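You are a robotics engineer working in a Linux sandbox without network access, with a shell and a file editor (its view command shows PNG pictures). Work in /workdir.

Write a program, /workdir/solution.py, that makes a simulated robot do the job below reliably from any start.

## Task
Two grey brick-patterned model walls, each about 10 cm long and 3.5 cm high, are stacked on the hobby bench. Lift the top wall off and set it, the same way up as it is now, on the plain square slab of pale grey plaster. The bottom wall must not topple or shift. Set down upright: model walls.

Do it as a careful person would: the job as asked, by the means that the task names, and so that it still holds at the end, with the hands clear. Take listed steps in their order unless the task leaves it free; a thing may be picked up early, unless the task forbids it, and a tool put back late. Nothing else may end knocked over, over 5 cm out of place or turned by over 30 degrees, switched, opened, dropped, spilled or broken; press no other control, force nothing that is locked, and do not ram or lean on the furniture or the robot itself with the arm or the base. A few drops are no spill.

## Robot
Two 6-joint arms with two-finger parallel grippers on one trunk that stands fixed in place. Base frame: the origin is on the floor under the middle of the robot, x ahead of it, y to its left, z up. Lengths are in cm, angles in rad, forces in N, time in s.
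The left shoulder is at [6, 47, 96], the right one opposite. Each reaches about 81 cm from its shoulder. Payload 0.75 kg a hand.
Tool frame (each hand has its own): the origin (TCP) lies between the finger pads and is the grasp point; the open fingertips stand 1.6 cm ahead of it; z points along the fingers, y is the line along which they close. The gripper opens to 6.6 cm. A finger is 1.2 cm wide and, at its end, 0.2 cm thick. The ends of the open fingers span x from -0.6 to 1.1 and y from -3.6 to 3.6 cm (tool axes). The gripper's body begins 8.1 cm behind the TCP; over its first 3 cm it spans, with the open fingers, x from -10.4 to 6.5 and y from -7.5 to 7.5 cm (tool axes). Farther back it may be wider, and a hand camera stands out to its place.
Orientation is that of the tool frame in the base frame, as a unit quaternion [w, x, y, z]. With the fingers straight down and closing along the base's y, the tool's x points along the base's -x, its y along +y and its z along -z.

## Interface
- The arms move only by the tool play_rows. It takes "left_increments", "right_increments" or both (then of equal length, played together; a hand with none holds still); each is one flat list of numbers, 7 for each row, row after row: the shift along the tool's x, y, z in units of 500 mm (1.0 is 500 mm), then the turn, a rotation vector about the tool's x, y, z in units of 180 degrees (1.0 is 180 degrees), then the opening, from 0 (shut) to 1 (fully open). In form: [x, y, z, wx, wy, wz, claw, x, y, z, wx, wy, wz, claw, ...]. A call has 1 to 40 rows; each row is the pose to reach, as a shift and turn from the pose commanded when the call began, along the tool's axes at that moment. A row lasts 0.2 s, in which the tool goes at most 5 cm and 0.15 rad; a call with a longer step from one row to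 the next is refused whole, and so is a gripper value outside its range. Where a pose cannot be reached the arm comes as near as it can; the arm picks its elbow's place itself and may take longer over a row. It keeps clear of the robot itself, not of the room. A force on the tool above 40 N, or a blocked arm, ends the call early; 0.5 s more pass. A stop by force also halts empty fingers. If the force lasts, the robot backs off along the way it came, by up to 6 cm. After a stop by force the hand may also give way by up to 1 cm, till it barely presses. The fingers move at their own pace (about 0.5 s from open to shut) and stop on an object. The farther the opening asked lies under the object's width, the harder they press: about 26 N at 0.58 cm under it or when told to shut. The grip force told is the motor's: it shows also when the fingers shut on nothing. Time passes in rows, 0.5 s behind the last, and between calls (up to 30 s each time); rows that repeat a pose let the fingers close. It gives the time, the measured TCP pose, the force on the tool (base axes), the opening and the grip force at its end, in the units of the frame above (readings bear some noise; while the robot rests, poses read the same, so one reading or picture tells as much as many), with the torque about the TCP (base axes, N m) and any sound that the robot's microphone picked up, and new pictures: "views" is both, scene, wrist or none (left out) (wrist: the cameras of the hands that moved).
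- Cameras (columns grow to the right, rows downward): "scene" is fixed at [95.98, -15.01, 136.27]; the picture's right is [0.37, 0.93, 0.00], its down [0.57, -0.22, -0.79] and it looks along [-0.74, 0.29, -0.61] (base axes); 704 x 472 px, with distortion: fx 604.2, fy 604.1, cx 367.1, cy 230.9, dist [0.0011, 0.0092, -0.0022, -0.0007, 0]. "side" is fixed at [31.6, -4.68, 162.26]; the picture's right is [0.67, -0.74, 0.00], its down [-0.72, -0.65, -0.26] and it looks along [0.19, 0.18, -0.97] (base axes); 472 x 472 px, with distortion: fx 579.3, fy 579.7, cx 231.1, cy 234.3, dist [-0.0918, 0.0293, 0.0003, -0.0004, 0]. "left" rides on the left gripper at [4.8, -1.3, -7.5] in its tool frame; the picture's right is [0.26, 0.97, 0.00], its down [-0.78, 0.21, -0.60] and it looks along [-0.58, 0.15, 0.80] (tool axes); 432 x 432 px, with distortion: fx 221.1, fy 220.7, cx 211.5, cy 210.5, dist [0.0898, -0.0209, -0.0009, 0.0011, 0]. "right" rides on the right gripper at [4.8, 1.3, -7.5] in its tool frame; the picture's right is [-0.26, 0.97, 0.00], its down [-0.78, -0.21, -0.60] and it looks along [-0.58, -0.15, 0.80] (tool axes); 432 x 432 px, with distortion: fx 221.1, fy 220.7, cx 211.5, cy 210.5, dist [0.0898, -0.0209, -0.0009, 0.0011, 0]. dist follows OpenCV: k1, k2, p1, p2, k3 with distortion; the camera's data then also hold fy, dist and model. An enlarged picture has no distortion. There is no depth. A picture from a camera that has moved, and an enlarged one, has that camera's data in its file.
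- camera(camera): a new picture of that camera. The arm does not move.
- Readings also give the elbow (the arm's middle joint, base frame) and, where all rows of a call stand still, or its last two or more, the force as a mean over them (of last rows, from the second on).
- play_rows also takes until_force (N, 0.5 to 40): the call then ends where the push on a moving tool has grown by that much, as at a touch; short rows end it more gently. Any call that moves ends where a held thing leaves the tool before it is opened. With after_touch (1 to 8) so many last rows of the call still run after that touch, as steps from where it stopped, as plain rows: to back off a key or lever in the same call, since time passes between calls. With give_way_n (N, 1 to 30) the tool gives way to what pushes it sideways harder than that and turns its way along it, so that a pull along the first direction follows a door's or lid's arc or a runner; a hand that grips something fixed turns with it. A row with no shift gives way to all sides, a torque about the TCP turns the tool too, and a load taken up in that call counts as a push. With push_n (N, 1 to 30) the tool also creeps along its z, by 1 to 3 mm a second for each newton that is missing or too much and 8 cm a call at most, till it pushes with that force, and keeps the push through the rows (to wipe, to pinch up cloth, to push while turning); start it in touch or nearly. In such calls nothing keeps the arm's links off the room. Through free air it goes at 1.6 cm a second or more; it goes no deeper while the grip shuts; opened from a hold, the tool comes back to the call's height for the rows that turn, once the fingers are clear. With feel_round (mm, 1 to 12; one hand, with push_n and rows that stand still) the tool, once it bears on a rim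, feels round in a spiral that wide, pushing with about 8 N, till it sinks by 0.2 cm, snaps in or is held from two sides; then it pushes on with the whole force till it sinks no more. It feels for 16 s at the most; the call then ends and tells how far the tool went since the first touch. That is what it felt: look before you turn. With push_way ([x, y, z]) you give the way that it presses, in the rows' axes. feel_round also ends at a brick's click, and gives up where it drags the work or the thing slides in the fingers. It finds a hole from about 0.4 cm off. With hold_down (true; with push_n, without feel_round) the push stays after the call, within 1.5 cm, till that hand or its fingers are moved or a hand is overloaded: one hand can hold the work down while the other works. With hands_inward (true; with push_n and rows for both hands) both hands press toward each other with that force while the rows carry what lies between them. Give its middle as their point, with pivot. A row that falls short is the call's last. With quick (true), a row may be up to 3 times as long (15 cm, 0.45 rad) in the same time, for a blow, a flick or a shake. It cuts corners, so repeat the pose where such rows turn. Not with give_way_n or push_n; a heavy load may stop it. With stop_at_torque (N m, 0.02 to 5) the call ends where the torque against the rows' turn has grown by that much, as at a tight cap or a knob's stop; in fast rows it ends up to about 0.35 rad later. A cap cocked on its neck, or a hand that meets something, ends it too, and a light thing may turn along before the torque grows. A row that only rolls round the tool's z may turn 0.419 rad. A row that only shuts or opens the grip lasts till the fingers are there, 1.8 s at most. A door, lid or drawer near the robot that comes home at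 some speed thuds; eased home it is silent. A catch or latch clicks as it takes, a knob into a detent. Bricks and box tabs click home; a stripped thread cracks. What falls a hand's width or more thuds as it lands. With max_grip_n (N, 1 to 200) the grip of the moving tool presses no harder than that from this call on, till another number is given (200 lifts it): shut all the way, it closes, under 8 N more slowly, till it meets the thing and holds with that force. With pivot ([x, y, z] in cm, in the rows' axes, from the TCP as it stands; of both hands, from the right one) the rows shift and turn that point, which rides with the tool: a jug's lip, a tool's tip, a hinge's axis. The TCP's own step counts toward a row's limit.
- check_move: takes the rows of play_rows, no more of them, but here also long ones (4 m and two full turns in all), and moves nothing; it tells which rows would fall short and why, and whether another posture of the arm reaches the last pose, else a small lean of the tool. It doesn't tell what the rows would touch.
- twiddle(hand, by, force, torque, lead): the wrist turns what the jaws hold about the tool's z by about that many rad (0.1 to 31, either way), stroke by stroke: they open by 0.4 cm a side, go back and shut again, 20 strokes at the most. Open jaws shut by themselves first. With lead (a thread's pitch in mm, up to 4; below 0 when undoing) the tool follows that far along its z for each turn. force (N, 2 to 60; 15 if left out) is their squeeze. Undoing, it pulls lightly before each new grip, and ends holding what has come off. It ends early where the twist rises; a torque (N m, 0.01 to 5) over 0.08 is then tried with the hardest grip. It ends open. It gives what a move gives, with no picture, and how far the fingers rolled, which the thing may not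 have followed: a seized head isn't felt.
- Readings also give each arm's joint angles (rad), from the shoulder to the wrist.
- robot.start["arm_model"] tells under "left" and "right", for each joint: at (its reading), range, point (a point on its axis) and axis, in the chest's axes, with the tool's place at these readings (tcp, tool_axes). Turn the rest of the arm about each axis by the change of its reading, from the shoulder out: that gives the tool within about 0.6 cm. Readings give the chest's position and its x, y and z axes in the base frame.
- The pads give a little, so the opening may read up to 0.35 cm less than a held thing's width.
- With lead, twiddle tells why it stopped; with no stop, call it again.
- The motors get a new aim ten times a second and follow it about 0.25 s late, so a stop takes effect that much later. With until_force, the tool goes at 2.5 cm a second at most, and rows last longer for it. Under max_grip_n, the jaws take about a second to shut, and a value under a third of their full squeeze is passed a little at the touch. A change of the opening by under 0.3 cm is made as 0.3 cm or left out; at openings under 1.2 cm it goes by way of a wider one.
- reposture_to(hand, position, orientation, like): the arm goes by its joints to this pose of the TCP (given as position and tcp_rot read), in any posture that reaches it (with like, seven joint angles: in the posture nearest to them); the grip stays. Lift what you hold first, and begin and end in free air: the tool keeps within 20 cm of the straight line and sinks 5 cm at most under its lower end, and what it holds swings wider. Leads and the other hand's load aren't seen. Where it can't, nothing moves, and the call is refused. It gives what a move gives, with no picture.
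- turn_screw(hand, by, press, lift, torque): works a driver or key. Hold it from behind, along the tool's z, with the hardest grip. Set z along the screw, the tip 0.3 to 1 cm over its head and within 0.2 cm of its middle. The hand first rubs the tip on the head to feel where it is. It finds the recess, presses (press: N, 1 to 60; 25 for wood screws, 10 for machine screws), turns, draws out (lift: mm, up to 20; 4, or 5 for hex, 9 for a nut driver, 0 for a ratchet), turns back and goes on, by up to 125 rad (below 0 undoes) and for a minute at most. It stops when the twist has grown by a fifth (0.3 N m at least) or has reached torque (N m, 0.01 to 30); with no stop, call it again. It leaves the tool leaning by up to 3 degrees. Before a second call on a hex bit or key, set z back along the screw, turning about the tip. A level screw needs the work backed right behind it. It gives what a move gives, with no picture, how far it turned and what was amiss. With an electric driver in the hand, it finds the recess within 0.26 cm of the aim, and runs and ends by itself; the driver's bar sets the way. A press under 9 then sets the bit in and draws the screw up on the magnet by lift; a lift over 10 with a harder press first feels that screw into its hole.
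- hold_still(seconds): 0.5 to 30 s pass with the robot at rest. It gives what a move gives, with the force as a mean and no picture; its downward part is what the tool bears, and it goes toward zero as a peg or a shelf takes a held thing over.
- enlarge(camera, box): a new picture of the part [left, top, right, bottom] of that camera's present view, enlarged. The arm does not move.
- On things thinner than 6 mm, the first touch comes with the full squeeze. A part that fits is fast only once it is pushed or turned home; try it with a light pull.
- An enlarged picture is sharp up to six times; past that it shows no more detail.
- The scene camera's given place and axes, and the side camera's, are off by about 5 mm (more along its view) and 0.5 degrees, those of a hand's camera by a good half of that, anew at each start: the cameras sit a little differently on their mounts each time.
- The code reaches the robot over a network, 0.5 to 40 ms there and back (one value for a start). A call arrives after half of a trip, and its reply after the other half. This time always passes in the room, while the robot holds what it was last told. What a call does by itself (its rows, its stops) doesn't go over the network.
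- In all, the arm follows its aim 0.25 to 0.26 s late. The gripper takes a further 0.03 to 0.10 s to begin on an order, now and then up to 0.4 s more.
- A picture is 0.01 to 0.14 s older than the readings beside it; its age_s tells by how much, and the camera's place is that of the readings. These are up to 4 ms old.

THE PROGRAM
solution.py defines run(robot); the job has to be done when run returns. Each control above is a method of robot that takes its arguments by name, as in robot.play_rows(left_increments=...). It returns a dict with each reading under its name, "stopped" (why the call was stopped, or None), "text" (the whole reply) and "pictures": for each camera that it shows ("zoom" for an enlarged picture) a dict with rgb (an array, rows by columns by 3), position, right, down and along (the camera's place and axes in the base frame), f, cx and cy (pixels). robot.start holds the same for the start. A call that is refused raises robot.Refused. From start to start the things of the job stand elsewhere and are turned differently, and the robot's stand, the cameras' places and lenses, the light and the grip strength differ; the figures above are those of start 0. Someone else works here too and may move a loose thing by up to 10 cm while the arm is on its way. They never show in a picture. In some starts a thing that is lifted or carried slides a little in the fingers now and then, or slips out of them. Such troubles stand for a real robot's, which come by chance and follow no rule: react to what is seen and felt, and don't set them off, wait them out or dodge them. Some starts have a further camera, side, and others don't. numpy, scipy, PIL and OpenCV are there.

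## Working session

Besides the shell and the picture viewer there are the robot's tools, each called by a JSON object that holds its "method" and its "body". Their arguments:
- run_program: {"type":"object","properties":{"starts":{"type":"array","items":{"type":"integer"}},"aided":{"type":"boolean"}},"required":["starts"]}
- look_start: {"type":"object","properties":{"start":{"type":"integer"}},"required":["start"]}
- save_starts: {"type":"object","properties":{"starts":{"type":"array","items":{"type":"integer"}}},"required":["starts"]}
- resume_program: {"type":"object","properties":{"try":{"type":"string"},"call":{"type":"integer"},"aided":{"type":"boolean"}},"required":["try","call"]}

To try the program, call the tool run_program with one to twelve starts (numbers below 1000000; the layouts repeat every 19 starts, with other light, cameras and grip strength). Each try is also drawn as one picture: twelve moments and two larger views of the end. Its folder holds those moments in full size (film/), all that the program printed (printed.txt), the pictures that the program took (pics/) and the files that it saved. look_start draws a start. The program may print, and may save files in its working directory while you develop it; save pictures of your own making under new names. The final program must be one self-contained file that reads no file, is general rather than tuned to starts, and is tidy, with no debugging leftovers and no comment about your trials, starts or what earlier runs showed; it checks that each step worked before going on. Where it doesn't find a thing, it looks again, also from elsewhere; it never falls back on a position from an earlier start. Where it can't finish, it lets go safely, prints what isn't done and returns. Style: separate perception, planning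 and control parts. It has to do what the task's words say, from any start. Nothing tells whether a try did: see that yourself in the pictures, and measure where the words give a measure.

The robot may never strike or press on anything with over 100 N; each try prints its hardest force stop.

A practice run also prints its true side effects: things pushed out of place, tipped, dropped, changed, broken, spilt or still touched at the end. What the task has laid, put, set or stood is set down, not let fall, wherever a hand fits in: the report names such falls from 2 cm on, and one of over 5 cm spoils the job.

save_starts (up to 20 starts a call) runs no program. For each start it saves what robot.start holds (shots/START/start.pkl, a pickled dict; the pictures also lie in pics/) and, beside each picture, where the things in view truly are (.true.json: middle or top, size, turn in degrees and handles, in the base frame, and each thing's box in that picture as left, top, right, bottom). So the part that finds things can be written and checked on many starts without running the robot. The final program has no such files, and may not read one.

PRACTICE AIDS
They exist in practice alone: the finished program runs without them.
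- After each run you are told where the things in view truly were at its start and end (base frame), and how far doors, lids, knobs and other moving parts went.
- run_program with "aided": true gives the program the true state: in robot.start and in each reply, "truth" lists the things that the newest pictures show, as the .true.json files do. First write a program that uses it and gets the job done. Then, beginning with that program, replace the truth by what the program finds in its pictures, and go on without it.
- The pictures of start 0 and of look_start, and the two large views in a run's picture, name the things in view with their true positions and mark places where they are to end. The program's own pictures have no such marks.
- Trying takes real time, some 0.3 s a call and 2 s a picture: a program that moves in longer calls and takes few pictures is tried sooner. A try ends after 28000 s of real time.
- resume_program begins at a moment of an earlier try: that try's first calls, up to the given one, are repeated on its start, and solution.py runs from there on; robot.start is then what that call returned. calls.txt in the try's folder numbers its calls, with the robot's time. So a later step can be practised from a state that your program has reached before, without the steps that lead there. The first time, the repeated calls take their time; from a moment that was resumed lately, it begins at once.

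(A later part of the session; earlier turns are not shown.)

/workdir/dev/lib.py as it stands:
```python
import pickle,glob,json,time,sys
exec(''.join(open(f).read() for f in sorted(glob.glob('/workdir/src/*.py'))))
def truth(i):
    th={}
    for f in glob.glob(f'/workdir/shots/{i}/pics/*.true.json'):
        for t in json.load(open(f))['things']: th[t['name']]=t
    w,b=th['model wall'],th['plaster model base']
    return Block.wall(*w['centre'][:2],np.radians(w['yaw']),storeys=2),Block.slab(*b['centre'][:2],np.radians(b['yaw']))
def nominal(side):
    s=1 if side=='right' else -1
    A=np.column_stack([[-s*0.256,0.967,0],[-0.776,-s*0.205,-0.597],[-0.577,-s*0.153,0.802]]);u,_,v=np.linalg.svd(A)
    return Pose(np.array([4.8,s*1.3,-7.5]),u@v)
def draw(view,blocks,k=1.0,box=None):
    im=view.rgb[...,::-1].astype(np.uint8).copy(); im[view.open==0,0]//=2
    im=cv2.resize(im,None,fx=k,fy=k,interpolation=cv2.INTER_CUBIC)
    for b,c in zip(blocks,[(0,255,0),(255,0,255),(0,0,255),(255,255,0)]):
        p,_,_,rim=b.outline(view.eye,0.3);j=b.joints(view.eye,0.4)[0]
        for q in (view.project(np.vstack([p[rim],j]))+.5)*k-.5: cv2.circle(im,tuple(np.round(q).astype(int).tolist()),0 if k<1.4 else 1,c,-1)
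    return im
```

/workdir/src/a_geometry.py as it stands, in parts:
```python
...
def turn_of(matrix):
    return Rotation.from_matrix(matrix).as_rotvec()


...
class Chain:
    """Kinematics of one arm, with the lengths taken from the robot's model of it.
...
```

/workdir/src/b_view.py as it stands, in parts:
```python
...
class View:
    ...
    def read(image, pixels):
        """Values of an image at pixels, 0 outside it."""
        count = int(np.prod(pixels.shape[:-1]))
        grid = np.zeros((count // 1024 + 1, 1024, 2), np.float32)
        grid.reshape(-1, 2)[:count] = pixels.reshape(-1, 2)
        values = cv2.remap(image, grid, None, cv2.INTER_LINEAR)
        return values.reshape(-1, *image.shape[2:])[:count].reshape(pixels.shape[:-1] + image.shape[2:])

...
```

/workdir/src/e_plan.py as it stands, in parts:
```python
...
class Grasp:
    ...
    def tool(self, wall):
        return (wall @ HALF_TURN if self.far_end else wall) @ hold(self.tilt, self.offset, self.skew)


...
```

View /workdir/v.png

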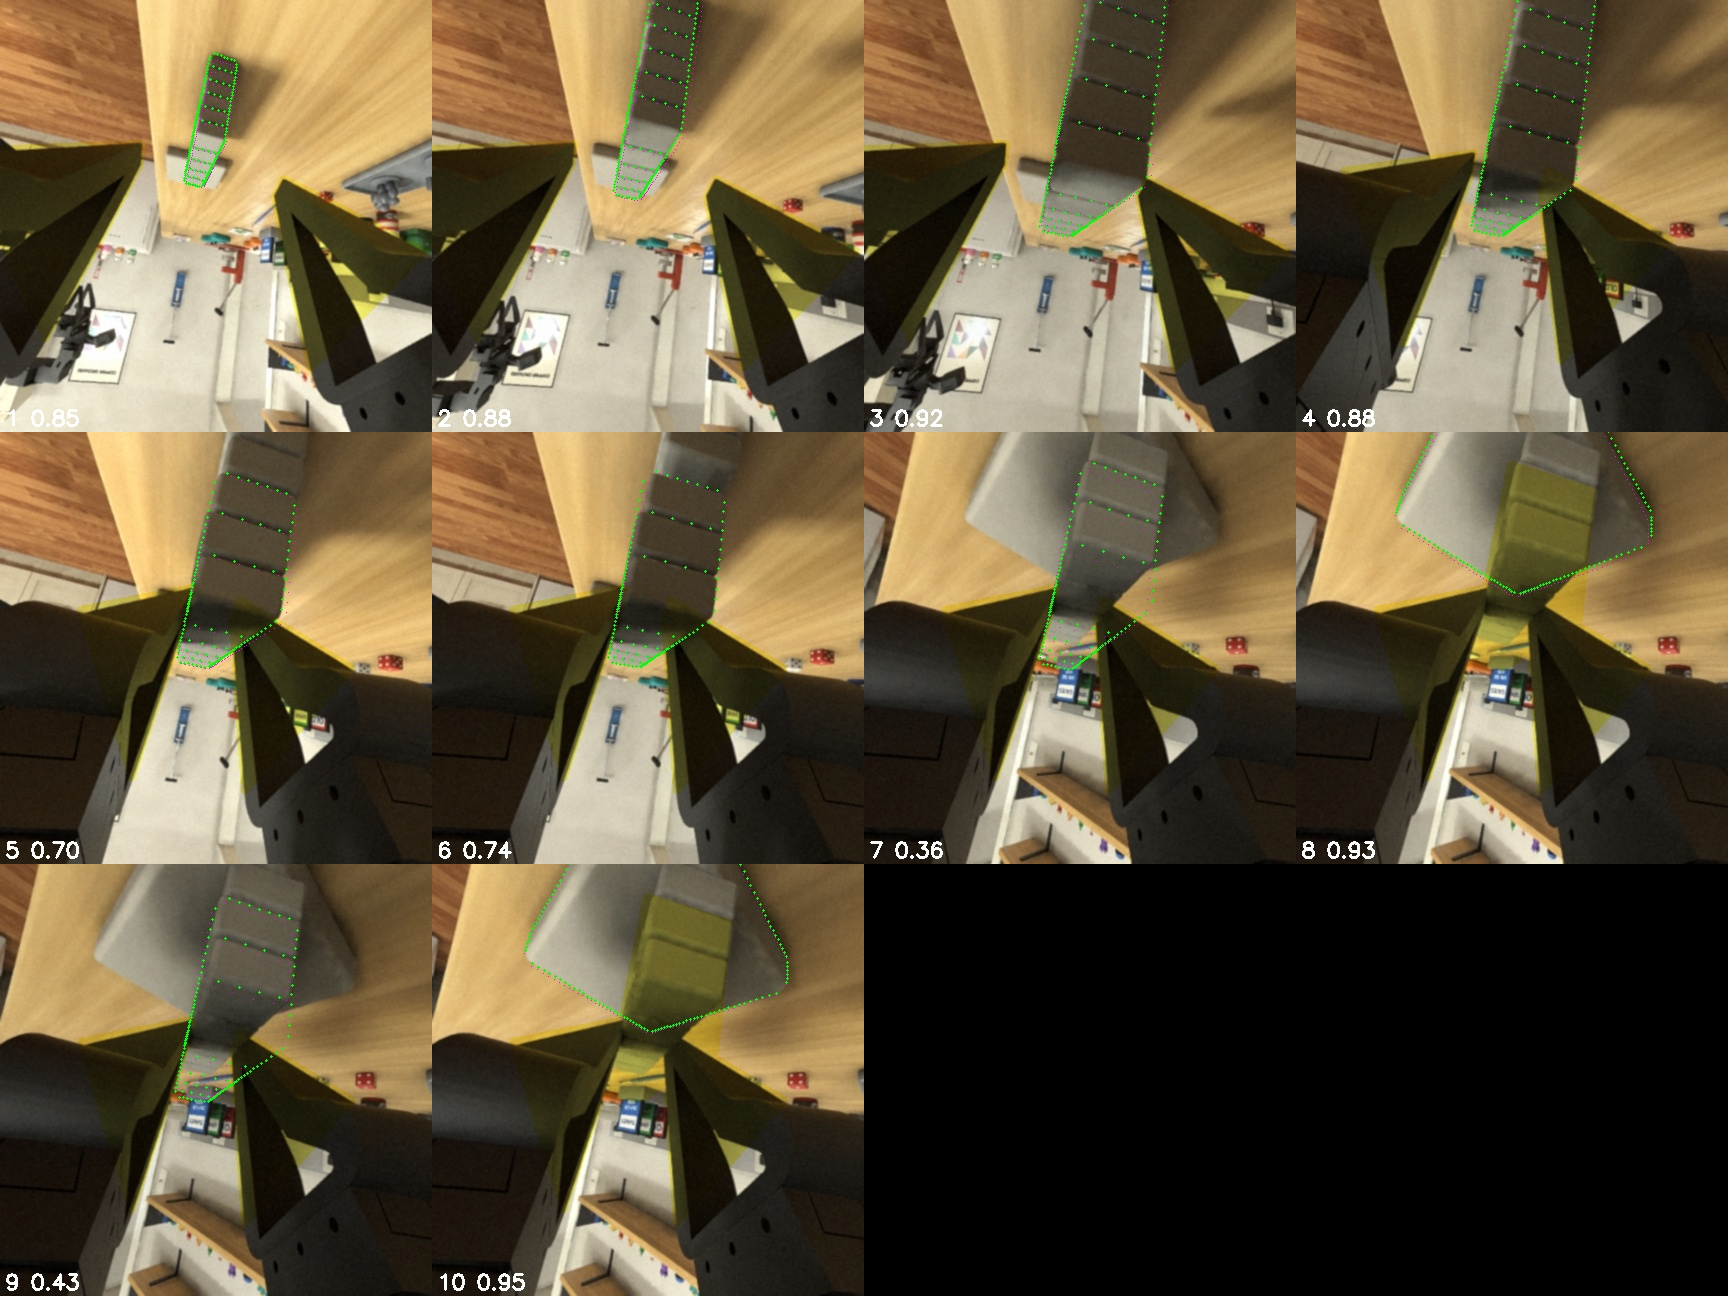

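```bash
cd /workdir && cat > dev/leads.py <<'EOF'
import pickle,sys,numpy as np
np.set_printoptions(suppress=True,precision=2,linewidth=190)
for f in sys.argv[1:]:
    print(f);prev={}
    for o in pickle.load(open(f+'/log.pkl','rb')):
        if o['kind']=='follow' and o['aim'] is not None:
            da=o['aim']-prev.get(o['side'],o['aim']);prev[o['side']]=o['aim']
            fm=lambda v:' '.join('%5d'%round(x*1000) for x in v)
            print(o['side'][0],'q',o['q'],'| moved',fm(o['q']-o['q0']),'| aim-q',fm(o['aim']-o['q']),'| daim',fm(da))
EOF
python3 dev/leads.py runs/007_start0 runs/007_start3; python3 -c "
import pickle
L=pickle.load(open('runs/007_start0/log.pkl','rb'))
for o in L[-9:]:
    if o['kind']=='follow': print(o['text'][:900]);print('--')
" | head -60; cat dev/explore2.py; head -c 2500 runs/003_start3/printed.txt
```

```text
runs/007_start0
r q [ 0.18 -0.29  1.87 -0.    1.55  0.18] | moved  -750  -729   614    -2    96  -749 | aim-q    -4   -26     4     0     0    -3 | daim     0     0     0     0     0     0
l q [ 0.19  0.56  1.3   0.7   1.23 -1.6 ] | moved  -678   500   -75   703  -485 -2461 | aim-q    -3    -4   -10    14    -7   -10 | daim     0     0     0     0     0     0
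l q [ 0.3   0.67  1.25  0.73  1.12 -1.56] | moved   117   107   -52    32  -106    38 | aim-q     4    -5   -15    11    -3     2 | daim   123   106   -57    29  -102    50
l q [ 0.36  0.77  1.2   0.75  1.06 -1.54] | moved    58    94   -49    19   -56    14 | aim-q     1    -7   -10    13    -1     2 | daim    55    92   -45    20   -55    14
l q [ 0.36  0.77  1.22  0.77  1.07 -1.55] | moved    -5     0    15    12     3    -8 | aim-q    -4   -45    -5     5     9     3 | daim   -10   -38    21     5    14    -7
l q [ 0.36  0.76  1.21  0.76  1.07 -1.54] | moved     2    -2    -6    -5     5     8 | aim-q     1   -46   -15    -1     7     2 | daim     6    -2   -16   -12     3     7
l q [ 0.36  0.76  1.21  0.76  1.07 -1.54] | moved     0     0    -4    -5    -7     0 | aim-q     1   -46   -15     1     1    -2 | daim     0     0    -4    -2   -13    -4
l q [ 0.36  0.76  1.2   0.76  1.07 -1.54] | moved     1     1    -8     0     9     0 | aim-q     0    -7   -10     9     5    -2 | daim     0    39    -5     8    13     0
l q [ 0.36  0.77  1.2   0.76  1.07 -1.55] | moved     0     4     3     3     0    -3 | aim-q     1   -11     3     8    -1     1 | daim     1     0    15     1    -6     0
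l q [ 0.36  0.75  1.19  0.75  1.09 -1.52] | moved     0   -14    -7   -12    19    24 | aim-q     1   -52   -15     1     9     3 | daim     0   -55   -24   -17    30    26
l q [ 0.68  0.83  1.07  0.38  0.62 -0.55] | moved   321    77  -126  -365  -474   972 | aim-q     5   -11    -8    -4   -14     9 | daim   325   118  -119  -369  -498   978
l q [ 0.69  0.83  1.1   0.37  0.56 -0.52] | moved     9     2    34   -14   -65    34 | aim-q     8    -5    11    -9   -12     7 | daim    12     8    53   -20   -63    32
l q [ 0.82  0.83  1.1  -0.38  0.55  0.59] | moved   126    -2     5  -754    -2  1104 | aim-q     6    10   -20    -2    14    10 | daim   124    13   -26  -747    24  1107
l q [ 0.82  0.84  1.08 -0.38  0.57  0.59] | moved     2    10   -23     7    21     6 | aim-q    -3    16    -9     5     9     6 | daim    -6    15   -12    14    16     3
l q [ 0.82  0.84  1.09 -0.38  0.56  0.59] | moved    -2    -1     7     0   -14    -2 | aim-q    -5    22    14     5     5     0 | daim    -4     5    30     0   -19    -8
runs/007_start3
r q [ 0.18 -0.29  1.87  0.    1.55  0.18] | moved  -714  -532   489     4    28  -712 | aim-q    -2   -24    -1     0     0    -3 | daim     0     0     0     0     0     0
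l q [ 0.22  0.72  1.06  0.74  1.28 -1.54] | moved  -479   640  -525   744  -208 -2238 | aim-q    -4   -10    -4     9    -6    -7 | daim     0     0     0     0     0     0
l q [ 0.33  0.83  0.98  0.76  1.2  -1.52] | moved   109   116   -87    19   -84    27 | aim-q     2   -13    -5    12   -10    -7 | daim   115   113   -88    22   -88    28
l q [ 0.37  0.91  0.94  0.78  1.12 -1.52] | moved    49    80   -34    21   -77    -6 | aim-q     3    -5   -20     7     1     3 | daim    50    88   -49    16   -66     3
l q [ 0.38  0.93  0.91  0.77  1.14 -1.51] | moved     0    14   -28   -13    17    11 | aim-q     3   -11   -10     9     3    -1 | daim     1    10   -18   -11    18     7
l q [ 0.38  0.93  0.93  0.78  1.14 -1.52] | moved     2    -2    14    11    -2    -9 | aim-q     1   -51    -1     6    -1     3 | daim     0   -42    22     9    -6    -5
l q [ 0.38  0.93  0.92  0.77  1.14 -1.51] | moved    -2    -2    -4    -9     2     9 | aim-q    -3   -52    -9     9    -3     0 | daim    -6    -4   -12    -6     0     6
l q [ 0.37  0.91  0.91  0.77  1.16 -1.49] | moved     0   -14   -15    -8    27    25 | aim-q    -3   -56    -8     7    -1    -1 | daim    -1   -21   -14    -5    25    20
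l q [ 0.89  0.9   1.01 -0.73  0.56  0.96] | moved   514    -7    99 -1503  -597  2450 | aim-q     3    -7   -22    -2    11     5 | daim   521    42    85 -1512  -585  2456
l q [ 0.89  0.93  0.99 -0.76  0.58  0.97] | moved    -3    31   -19   -26    21    16 | aim-q    -3    -8   -16   -13     1     9 | daim    -9    30   -13   -37    11    21
l q [ 0.87  0.91  1.02 -0.73  0.53  0.91] | moved   -11   -24    33    26   -51   -66 | aim-q    -5   -56     6    -7   -15     1 | daim   -13   -72    55    33   -67   -74
l q [ 0.87  0.92  1.03 -0.73  0.52  0.9 ] | moved    -3     7    12     5   -14   -13 | aim-q    -4   -14     9    -7   -13     7 | daim    -2    49    14     5   -12    -7
l q [ 0.87  0.91  1.04 -0.72  0.52  0.9 ] | moved    -2    -9    11     4     0     9 | aim-q    -2   -53     0   -11     2     8 | daim     0   -48     2     0    15    10
l q [ 0.87  0.91  1.03 -0.74  0.51  0.91] | moved     2     3   -13   -13   -10     2 | aim-q     3    -7   -14   -14    -5    14 | daim     7    49   -27   -16   -18     8
l q [ 0.87  0.92  1.04 -0.75  0.51  0.92] | moved     2     9    13   -13    -2    17 | aim-q     1    -5    -6    -8     6     9 | daim     0    11    20    -7    10    12
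l q [ 0.87  0.92  1.04 -0.76  0.51  0.94] | moved     1     5    -4   -13     3    18 | aim-q     2    -6   -15    -1    -1    -2 | daim     2     4   -13    -6    -4     7
l q [ 0.87  0.93  1.04 -0.77  0.51  0.94] | moved    -1     2     0    -3    -3     3 | aim-q    -5    -4   -14     3    -8     1 | daim    -8     4     2     2   -11     5
l q [ 0.87  0.93  1.03 -0.77  0.5   0.95] | moved     0     4    -7    -5    -4     7 | aim-q    -4    -4    -7     2    -8     0 | daim     1     4     0    -6    -3     7
l q [ 0.9   0.76  1.22 -0.82  0.51  1.02] | moved    26  -170   181   -45     4    65 | aim-q     2   -47    -4    -5     6     0 | daim    32  -214   186   -58    18    72
l q [ 0.97  0.48  1.52 -0.93  0.53  1.17] | moved    68  -276   309  -107    23   148 | aim-q     3   -43    -3     9     6    -7 | daim    69  -271   309   -94    23   141
time: 32.7
left_position: [54.92, 1.67, 86.81]
left_tcp_rot: [0.291, 0.447, 0.828, -0.173]
left_wrist_force: [-16.0, 15.8, 2.0]
left_moment: [0.12, 0.38, -0.17]
left_grip_width: 2.09
left_finger_force: 26.6
left_joint angles: [0.682, 0.831, 0.0, 1.066, 0.384, 0.62, -0.552]
left_elbow: [26.3, 30.48, 111.8]
right_position: [32.59, -42.08, 106.04]
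right_tcp_rot: [0.002, 0.0, 1.0, -0.002]
right_wrist_force: [5.7, 1.5, 0.8]
right_moment: [-0.02, 0.06, -0.03]
right_grip_width: 6.6
right_finger_force: 0.0
right_joint angles: [0.185, -0.295, 0.0, 1.878, -0.003, 1.555, 0.185]
right_elbow: [3.09, -47.61, 126.39]
left joints allow a turn about the tool's z of: [2.443, -3.491]
chest position: [-0.01, 0.0, 96.0]
chest axes: [[1.0, 0.0, 0.0], [0.0, 1.0, 0.0], [0.0, 0.0, 1.0]]
--
time: 34.6
left_position: [54.95, 1.55, 86.07]
left_tcp_rot: [0.303, 0.433, 0.832, -0.169]
left_wrist_force: [8.8, -3.9, 10.1]
left_moment: [0.33, 0.42, -0.29]
left_grip_width: 2.09
left_finger_force: 25.9
left_joint angles: [0.691, 0.833, 0.0, 1.1, 0.37, 0.555, -0.518]
left_elbow: [26.19, 30.3, 111.8]
right_position: [32.58, -42.08, 106.04]
right_tcp_rot: [0.002, 0.0, 1.0, -0.002]
right_wrist_force: [5.9, 1.6, 0.5]
right_moment: [0.05, 0.04, 0.01]
right_grip_width: 6.6
right_finger_force: 0.0
right_joint angles: [0.185, -0.295, 0.0, 1.878, -0.003, 1.555, 0.185]
right_elbow: [3.0, -47.6, 126.4]
left joints allow a turn about the tool's z of: [2.443, -3.491]
chest position: [-0.03, 0.01, 96.0]
chest axes: [[1.0, 0.0, 0.0003], [0.0, 1.0, -0.0001], [-0.0003, 0.0001, 1.0]]
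--
time: 37.9
left_position: [54.43, 1.1, 85.99]
left_tcp_rot: [0.336, 0.228, 0.909, -0.091]
left_wrist_force: [-12.4, 15.5, 6.3]
left_moment: [-0.35, -0.06, -0.25]
left_grip_width: 2.09
left_finger_force: 26.1
left_joint angles: [0.817, 0.831, 0.0, 1.105, -0.384, 0.553, 0.586]
left_elbow: [23.91, 27.92, 111.81]
right_position: [32.58, -42.1, 106.08]
right_tcp_rot: [0.002, 0.0, 1.0, -0.002]
right_wrist_force: [5.1, 1.1, 0.4]
right_moment: [0.07, 0.02, 0.02]
right_grip_width: 6.6
right_finger_force: 0.0
right_joint angles: [0.185, -0.295, 0.0, 1.88, -0.003, 1.555, 0.185]
right_elbow: [3.0, -47.6, 126.4]
left joints allow a turn about the tool's z of: [3.665, -2.443]
def run(robot):
    out=[]
    for side,sg in(('left',-1),('right',1)):
        K=Kin(robot.start,side); L=Hand(robot,side); L.show=lambda r:None
        R=tool(sg*np.radians(70),np.radians(48),False); p=np.array([57,-sg*14,97.])
        L.go(np.array([45,-sg*25,103.]),tool(sg*1.0,np.radians(20),False)); L.go(p,R)
        q0=K.ik(p,R)
        seq=list(np.arange(0,0.05,0.004))+list(np.arange(0.05,-0.05,-0.004))+list(np.arange(-0.05,0.03,0.004))+[0.03]*4+[-0.03]*3+[0.03]*3+[0]*2
        for d in seq:
            q=q0+d*np.array([1,1,0,1,1,1,1]); r=L.go(*K.fk(q))
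            out.append((side,r['time'],q,np.array(r[side+'_joint angles']),K.ik(*pose(r,side)),r[side+'_wrist_force']))
        L.go(np.array([35,-sg*25,105.]),tool(0,0,False))
    pickle.dump(out,open('log.pkl','wb'))
```

```bash
cd /workdir && python3 - <<'EOF'
import pickle,numpy as np
for r in ('003_start3',):
    L=pickle.load(open(f'runs/{r}/log.pkl','rb'))
    k=[0,1,3,4,5,6]
    for side,t,q,m,ik,F in L[:70]:
        fm=lambda v:' '.join('%5.1f'%(x*1000) for x in v)
        print(side[0],t,'d %5.0f'%((q-L[0][2])[0]*1000),'| aim-q',fm((q-m)[k]),'|',F)
EOF
```

```text
l 4.7 d     0 | aim-q  -0.9   9.6 -16.3  -2.9  -6.4   3.6 | [-17.8, 6.6, -0.3]
l 5.4 d     4 | aim-q   3.1   8.6 -12.3   1.1  -0.4   4.6 | [-16.3, 6.7, -0.7]
l 6.1 d     8 | aim-q   1.1   7.6  -6.3   5.1   0.6  -7.4 | [-15.6, 7.5, -1.4]
l 6.8 d    12 | aim-q   4.1   4.6  -0.3   6.1  -6.4  -5.4 | [-18.5, 8.4, -1.6]
l 7.8 d    16 | aim-q   4.1   3.6   3.7   8.1  -9.4  -4.4 | [-7.3, 5.0, 2.0]
l 8.4 d    20 | aim-q   3.1   7.6   7.7   8.1  -1.4  -4.4 | [-0.3, 0.3, 4.0]
l 9.2 d    24 | aim-q   3.1   4.6   9.7   5.1  -4.4  -0.4 | [-0.4, 1.2, 3.8]
l 9.9 d    28 | aim-q   2.1   6.6   8.7   6.1  -0.4  -3.4 | [2.2, -1.2, 4.3]
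l 10.7 d    32 | aim-q   4.1   5.6   9.7   5.1  -3.4   2.6 | [4.7, -1.3, 4.7]
l 11.4 d    36 | aim-q   5.1   9.6   6.7   4.1   0.6   1.6 | [3.0, -1.9, 3.9]
l 12.1 d    40 | aim-q   5.1   7.6   6.7   1.1  -1.4   5.6 | [3.2, -1.5, 4.2]
l 12.9 d    44 | aim-q   2.1   1.6   7.7   6.1  -9.4  -6.4 | [-5.7, 3.1, 2.4]
l 13.6 d    48 | aim-q   3.1   5.6   4.7   3.1  -3.4  -4.4 | [6.3, -2.4, 5.1]
l 14.3 d    50 | aim-q   1.1   5.6   4.7   4.1  -3.4  -2.4 | [-8.9, 3.7, 1.9]
l 15.0 d    46 | aim-q  -2.9  -0.4   2.7   3.1  -7.4  -6.4 | [-9.2, 3.8, 0.1]
l 15.7 d    42 | aim-q  -0.9  -4.4  -1.3   3.1 -11.4  -6.4 | [-6.3, 3.3, -0.8]
l 16.4 d    38 | aim-q  -3.9  -8.4  -4.3   6.1 -10.4  -7.4 | [-12.5, 6.1, -2.5]
l 17.1 d    34 | aim-q  -3.9 -12.4  -6.3   0.1 -10.4  -4.4 | [-7.2, 2.5, -2.7]
l 17.8 d    30 | aim-q  -0.9 -16.4  -5.3   5.1 -11.4  -6.4 | [-8.9, 3.3, -4.2]
l 18.5 d    26 | aim-q  -1.9 -20.4  -7.3   2.1  -9.4  -3.4 | [-3.2, 1.2, -4.2]
l 19.2 d    22 | aim-q  -1.9 -24.4  -4.3   3.1 -10.4  -7.4 | [-6.0, 2.3, -6.2]
l 19.9 d    18 | aim-q  -3.9 -28.4  -3.3   6.1 -10.4 -11.4 | [-5.3, 2.2, -7.2]
l 20.6 d    14 | aim-q  -2.9 -32.4  -5.3   2.1  -9.4  -6.4 | [1.0, -0.5, -6.4]
l 21.3 d    10 | aim-q  -3.9 -30.4  -6.3   4.1  -8.4  -9.4 | [2.4, -1.3, -6.9]
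l 22.0 d     6 | aim-q  -3.9 -34.4  -4.3   7.1  -8.4 -13.4 | [-1.2, -1.1, -8.7]
l 22.7 d     2 | aim-q  -2.9 -37.4  -1.3   1.1 -12.4  -1.4 | [-0.1, -0.1, -6.5]
l 23.4 d    -2 | aim-q  -1.9 -35.4  -0.3   4.1 -15.4  -3.4 | [-0.8, 0.1, -7.0]
l 24.1 d    -6 | aim-q  -1.9 -38.4   2.7   7.1 -17.4  -7.4 | [-1.4, 0.1, -7.3]
l 24.9 d   -10 | aim-q  -2.9 -38.4   1.7   6.1 -12.4  -8.4 | [2.8, -1.8, -6.6]
l 25.6 d   -14 | aim-q  -0.9 -37.4  -2.3  -0.9 -11.4  -3.4 | [3.3, -1.3, -6.7]
l 26.3 d   -18 | aim-q  -1.9 -36.4  -2.3   0.1 -10.4  -5.4 | [-2.0, -0.1, -6.9]
l 27.0 d   -22 | aim-q  -0.9 -33.4  -4.3   0.1  -9.4  -4.4 | [1.3, -0.1, -7.8]
l 27.7 d   -26 | aim-q  -0.9 -35.4  -3.3   1.1 -11.4  -6.4 | [-0.3, 0.2, -6.6]
l 28.4 d   -30 | aim-q  -1.9 -34.4  -4.3   0.1 -11.4  -8.4 | [4.4, -1.9, -5.3]
l 29.1 d   -34 | aim-q  -0.9 -36.4  -4.3  -1.9 -12.4  -7.4 | [-1.2, 0.6, -7.8]
l 29.8 d   -38 | aim-q  -2.9 -38.4   0.7   5.1 -11.4  -8.4 | [-2.1, 0.3, -8.0]
l 30.5 d   -42 | aim-q  -1.9 -37.4  -0.3   2.1 -13.4  -6.4 | [-1.7, -0.7, -7.3]
l 31.2 d   -46 | aim-q  -1.9 -36.4  -2.3   0.1 -13.4  -7.4 | [3.9, -1.1, -6.3]
l 31.9 d   -50 | aim-q  -0.9 -36.4  -3.3  -3.9  -9.4  -2.4 | [-2.0, 0.7, -7.6]
l 32.6 d   -46 | aim-q   3.1 -31.4   0.7   2.1  -5.4   1.6 | [8.5, -3.1, -4.3]
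l 33.3 d   -42 | aim-q   4.1 -27.4   4.7   4.1  -1.4  -5.4 | [11.3, -3.9, -2.5]
l 34.0 d   -38 | aim-q   4.1 -23.4   7.7  -0.9   1.6   2.6 | [17.5, -6.7, 1.2]
l 34.7 d   -34 | aim-q   5.1 -19.4   9.7   3.1  -5.4  -2.4 | [4.2, -1.1, -0.7]
l 35.6 d   -30 | aim-q   5.1 -15.4  13.7   7.1 -10.4  -3.4 | [6.8, -1.8, 2.4]
l 36.3 d   -26 | aim-q   4.1 -11.4  12.7   8.1  -6.4  -1.4 | [10.9, -2.9, 3.4]
l 37.2 d   -22 | aim-q   6.1  -7.4  12.7   0.1  -3.4   4.6 | [0.9, 0.2, 1.3]
l 37.9 d   -18 | aim-q   5.1  -3.4  16.7   4.1  -5.4   1.6 | [3.9, -0.9, 3.6]
l 38.8 d   -14 | aim-q   5.1   0.6  13.7   4.1  -9.4  -1.4 | [5.1, 0.0, 4.2]
l 39.6 d   -10 | aim-q   4.1   4.6   5.7  -0.9  -4.4   2.6 | [2.6, 0.1, 5.1]
l 40.3 d    -6 | aim-q   3.1   7.6   7.7   5.1  -0.4  -2.4 | [3.9, -0.6, 5.4]
l 41.0 d    -2 | aim-q   5.1   4.6   9.7   4.1  -4.4  -0.4 | [0.2, -0.1, 4.0]
l 41.7 d     2 | aim-q   2.1   6.6  10.7   8.1  -2.4  -4.4 | [1.7, -0.8, 3.6]
l 42.4 d     6 | aim-q   5.1   5.6  10.7   7.1  -3.4  -6.4 | [0.8, -0.1, 4.4]
l 43.4 d    10 | aim-q   3.1   5.6   9.7   7.1  -3.4  -3.4 | [4.8, -1.8, 4.7]
l 44.0 d    14 | aim-q   2.1   6.6   8.7   6.1  -4.4  -1.4 | [-3.1, 1.7, 4.2]
l 44.8 d    18 | aim-q   3.1   6.6  10.7   6.1  -3.4  -6.4 | [1.0, -0.1, 3.8]
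l 45.5 d    22 | aim-q   1.1   5.6  12.7   9.1  -3.4  -4.4 | [3.1, -1.2, 5.3]
l 46.2 d    26 | aim-q   2.1   2.6  11.7   7.1  -2.4  -1.4 | [-0.2, 0.6, 2.9]
l 47.0 d    30 | aim-q   2.1   3.6  12.7   8.1  -2.4  -8.4 | [1.4, -0.9, 3.1]
l 47.7 d    30 | aim-q   2.1   3.6  12.7   8.1  -2.4  -8.4 | [0.3, 0.1, 3.5]
l 48.4 d    30 | aim-q   2.1   3.6  12.7   8.1  -2.4  -8.4 | [0.6, 0.3, 3.5]
l 49.1 d    30 | aim-q   2.1   3.6  12.7   8.1  -2.4  -8.4 | [-0.3, 0.8, 3.1]
l 50.3 d   -30 | aim-q   0.1 -36.4  -2.3   4.1 -11.4  -7.4 | [3.5, -1.5, -4.8]
l 51.0 d   -30 | aim-q   0.1 -34.4  -0.3   2.1 -10.4  -3.4 | [1.3, -1.2, -5.3]
l 51.7 d   -30 | aim-q   0.1 -34.4  -0.3   2.1 -10.4  -3.4 | [2.2, -1.6, -5.5]
l 52.8 d    30 | aim-q   4.1   6.6  10.7  13.1  -4.4   0.6 | [3.1, -1.3, 4.4]
l 53.5 d    30 | aim-q   4.1   6.6   8.7   6.1  -4.4   0.6 | [3.6, -1.3, 5.2]
l 54.2 d    30 | aim-q   4.1   6.6   8.7   6.1  -4.4   0.6 | [2.9, -1.3, 5.5]
l 55.1 d     0 | aim-q  -0.9 -25.4  -9.3   2.1 -13.4  -3.4 | [-5.6, 2.5, -5.7]
l 55.8 d     0 | aim-q   0.1 -23.4  -7.3   2.1 -13.4  -3.4 | [-5.6, 2.2, -5.5]
```

```bash
cd /workdir && cat > dev/noise.py <<'EOF'
exec(open('/workdir/dev/lib.py').read())
np.set_printoptions(suppress=True,precision=2,linewidth=190)
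for r,st in (('003_start3',3),('003_start5',5)):
    L=pickle.load(open(f'runs/{r}/log.pkl','rb'));s=pickle.load(open(f'shots/{st}/start.pkl','rb'))
    k=[0,1,3,4,5,6]
    for side in('left','right'):
        c=Chain(s,side);M=[o for o in L if o[0]==side]
        print(r,side,'pose-vs-joints',np.std([(o[3]-o[4])[k] for o in M],0)*1000)
        for name,seg in(('down',M[25:39]),('up',M[50:60])):
            E=np.array([(o[2]-o[3])[k] for o in seg]);m=E.mean(0)
            C=[]
            for o in seg:
                a=c.tool(o[2][k]-m);b=c.tool(o[3][k]);C.append(np.r_[(b.origin-a.origin)*10,turn_of(b.axes@a.axes.T)*1000])
            print(' ',name,'mean',m*1000,'sd',E.std(0)*1000,'cart sd mm/mrad',np.std(C,0))
            if side=='left' and name=='down': print(np.corrcoef(E.T))
EOF
python3 dev/noise.py
```

```text
003_start3 left pose-vs-joints [0.66 0.93 1.33 1.4  1.44 1.66]
  down mean [ -1.77 -36.54  -1.69   1.45 -12.29  -5.73] sd [0.74 1.46 2.19 3.01 2.1  2.29] cart sd mm/mrad [0.3  0.34 0.49 2.13 2.07 2.48]
[[ 1.    0.55 -0.67 -0.66  0.31  0.24]
 [ 0.55  1.   -0.78 -0.49  0.4   0.18]
 [-0.67 -0.78  1.    0.88 -0.67 -0.23]
 [-0.66 -0.49  0.88  1.   -0.66 -0.43]
 [ 0.31  0.4  -0.67 -0.66  1.    0.22]
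 [ 0.24  0.18 -0.23 -0.43  0.22  1.  ]]
  up mean [ 2.79  5.11 10.96  7.09 -3.24 -4.48] sd [1.27 1.36 1.35 1.34 0.75 2.74] cart sd mm/mrad [0.41 0.59 0.62 0.83 1.46 2.19]
003_start3 right pose-vs-joints [0.7  0.68 1.37 1.34 1.23 1.62]
  down mean [ -0.46 -32.93  -8.7   -7.81  -6.98   1.63] sd [1.28 1.46 1.72 2.97 2.69 3.26] cart sd mm/mrad [0.53 0.45 0.75 1.77 2.58 1.33]
  up mean [ 3.57 10.37  3.17 -3.84 -0.58  3.17] sd [1.22 1.42 1.95 3.9  2.21 1.37] cart sd mm/mrad [0.56 0.66 0.43 3.03 1.98 1.97]
003_start5 left pose-vs-joints [0.75 0.75 1.33 1.54 1.58 1.62]
  down mean [ -4.88 -45.28  -6.9   25.11  -3.16 -11.56] sd [1.03 1.44 2.36 3.5  2.12 3.73] cart sd mm/mrad [0.57 0.44 1.1  2.51 3.43 2.42]
[[ 1.   -0.49  0.26 -0.35 -0.38  0.4 ]
 [-0.49  1.   -0.25  0.1   0.66 -0.49]
 [ 0.26 -0.25  1.    0.31 -0.31  0.18]
 [-0.35  0.1   0.31  1.   -0.44 -0.61]
 [-0.38  0.66 -0.31 -0.44  1.    0.06]
 [ 0.4  -0.49  0.18 -0.61  0.06  1.  ]]
  up mean [ 0.11 -3.    5.4  29.54  7.37 -5.82] sd [1.49 1.67 2.53 3.41 2.65 2.98] cart sd mm/mrad [0.58 0.69 0.96 2.51 2.44 1.79]
003_start5 right pose-vs-joints [0.69 0.7  1.39 1.64 1.37 1.7 ]
  down mean [  0.29 -32.3   -6.71  -9.66 -11.05  -0.15] sd [1.06 2.26 3.06 4.79 1.94 3.98] cart sd mm/mrad [0.52 0.36 1.11 3.07 3.75 1.03]
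  up mean [ 4.33 10.63  7.89 -5.89 -2.92  4.18] sd [1.45 1.43 2.55 2.53 2.44 2.47] cart sd mm/mrad [0.46 0.68 0.8  1.91 2.57 1.43]
```

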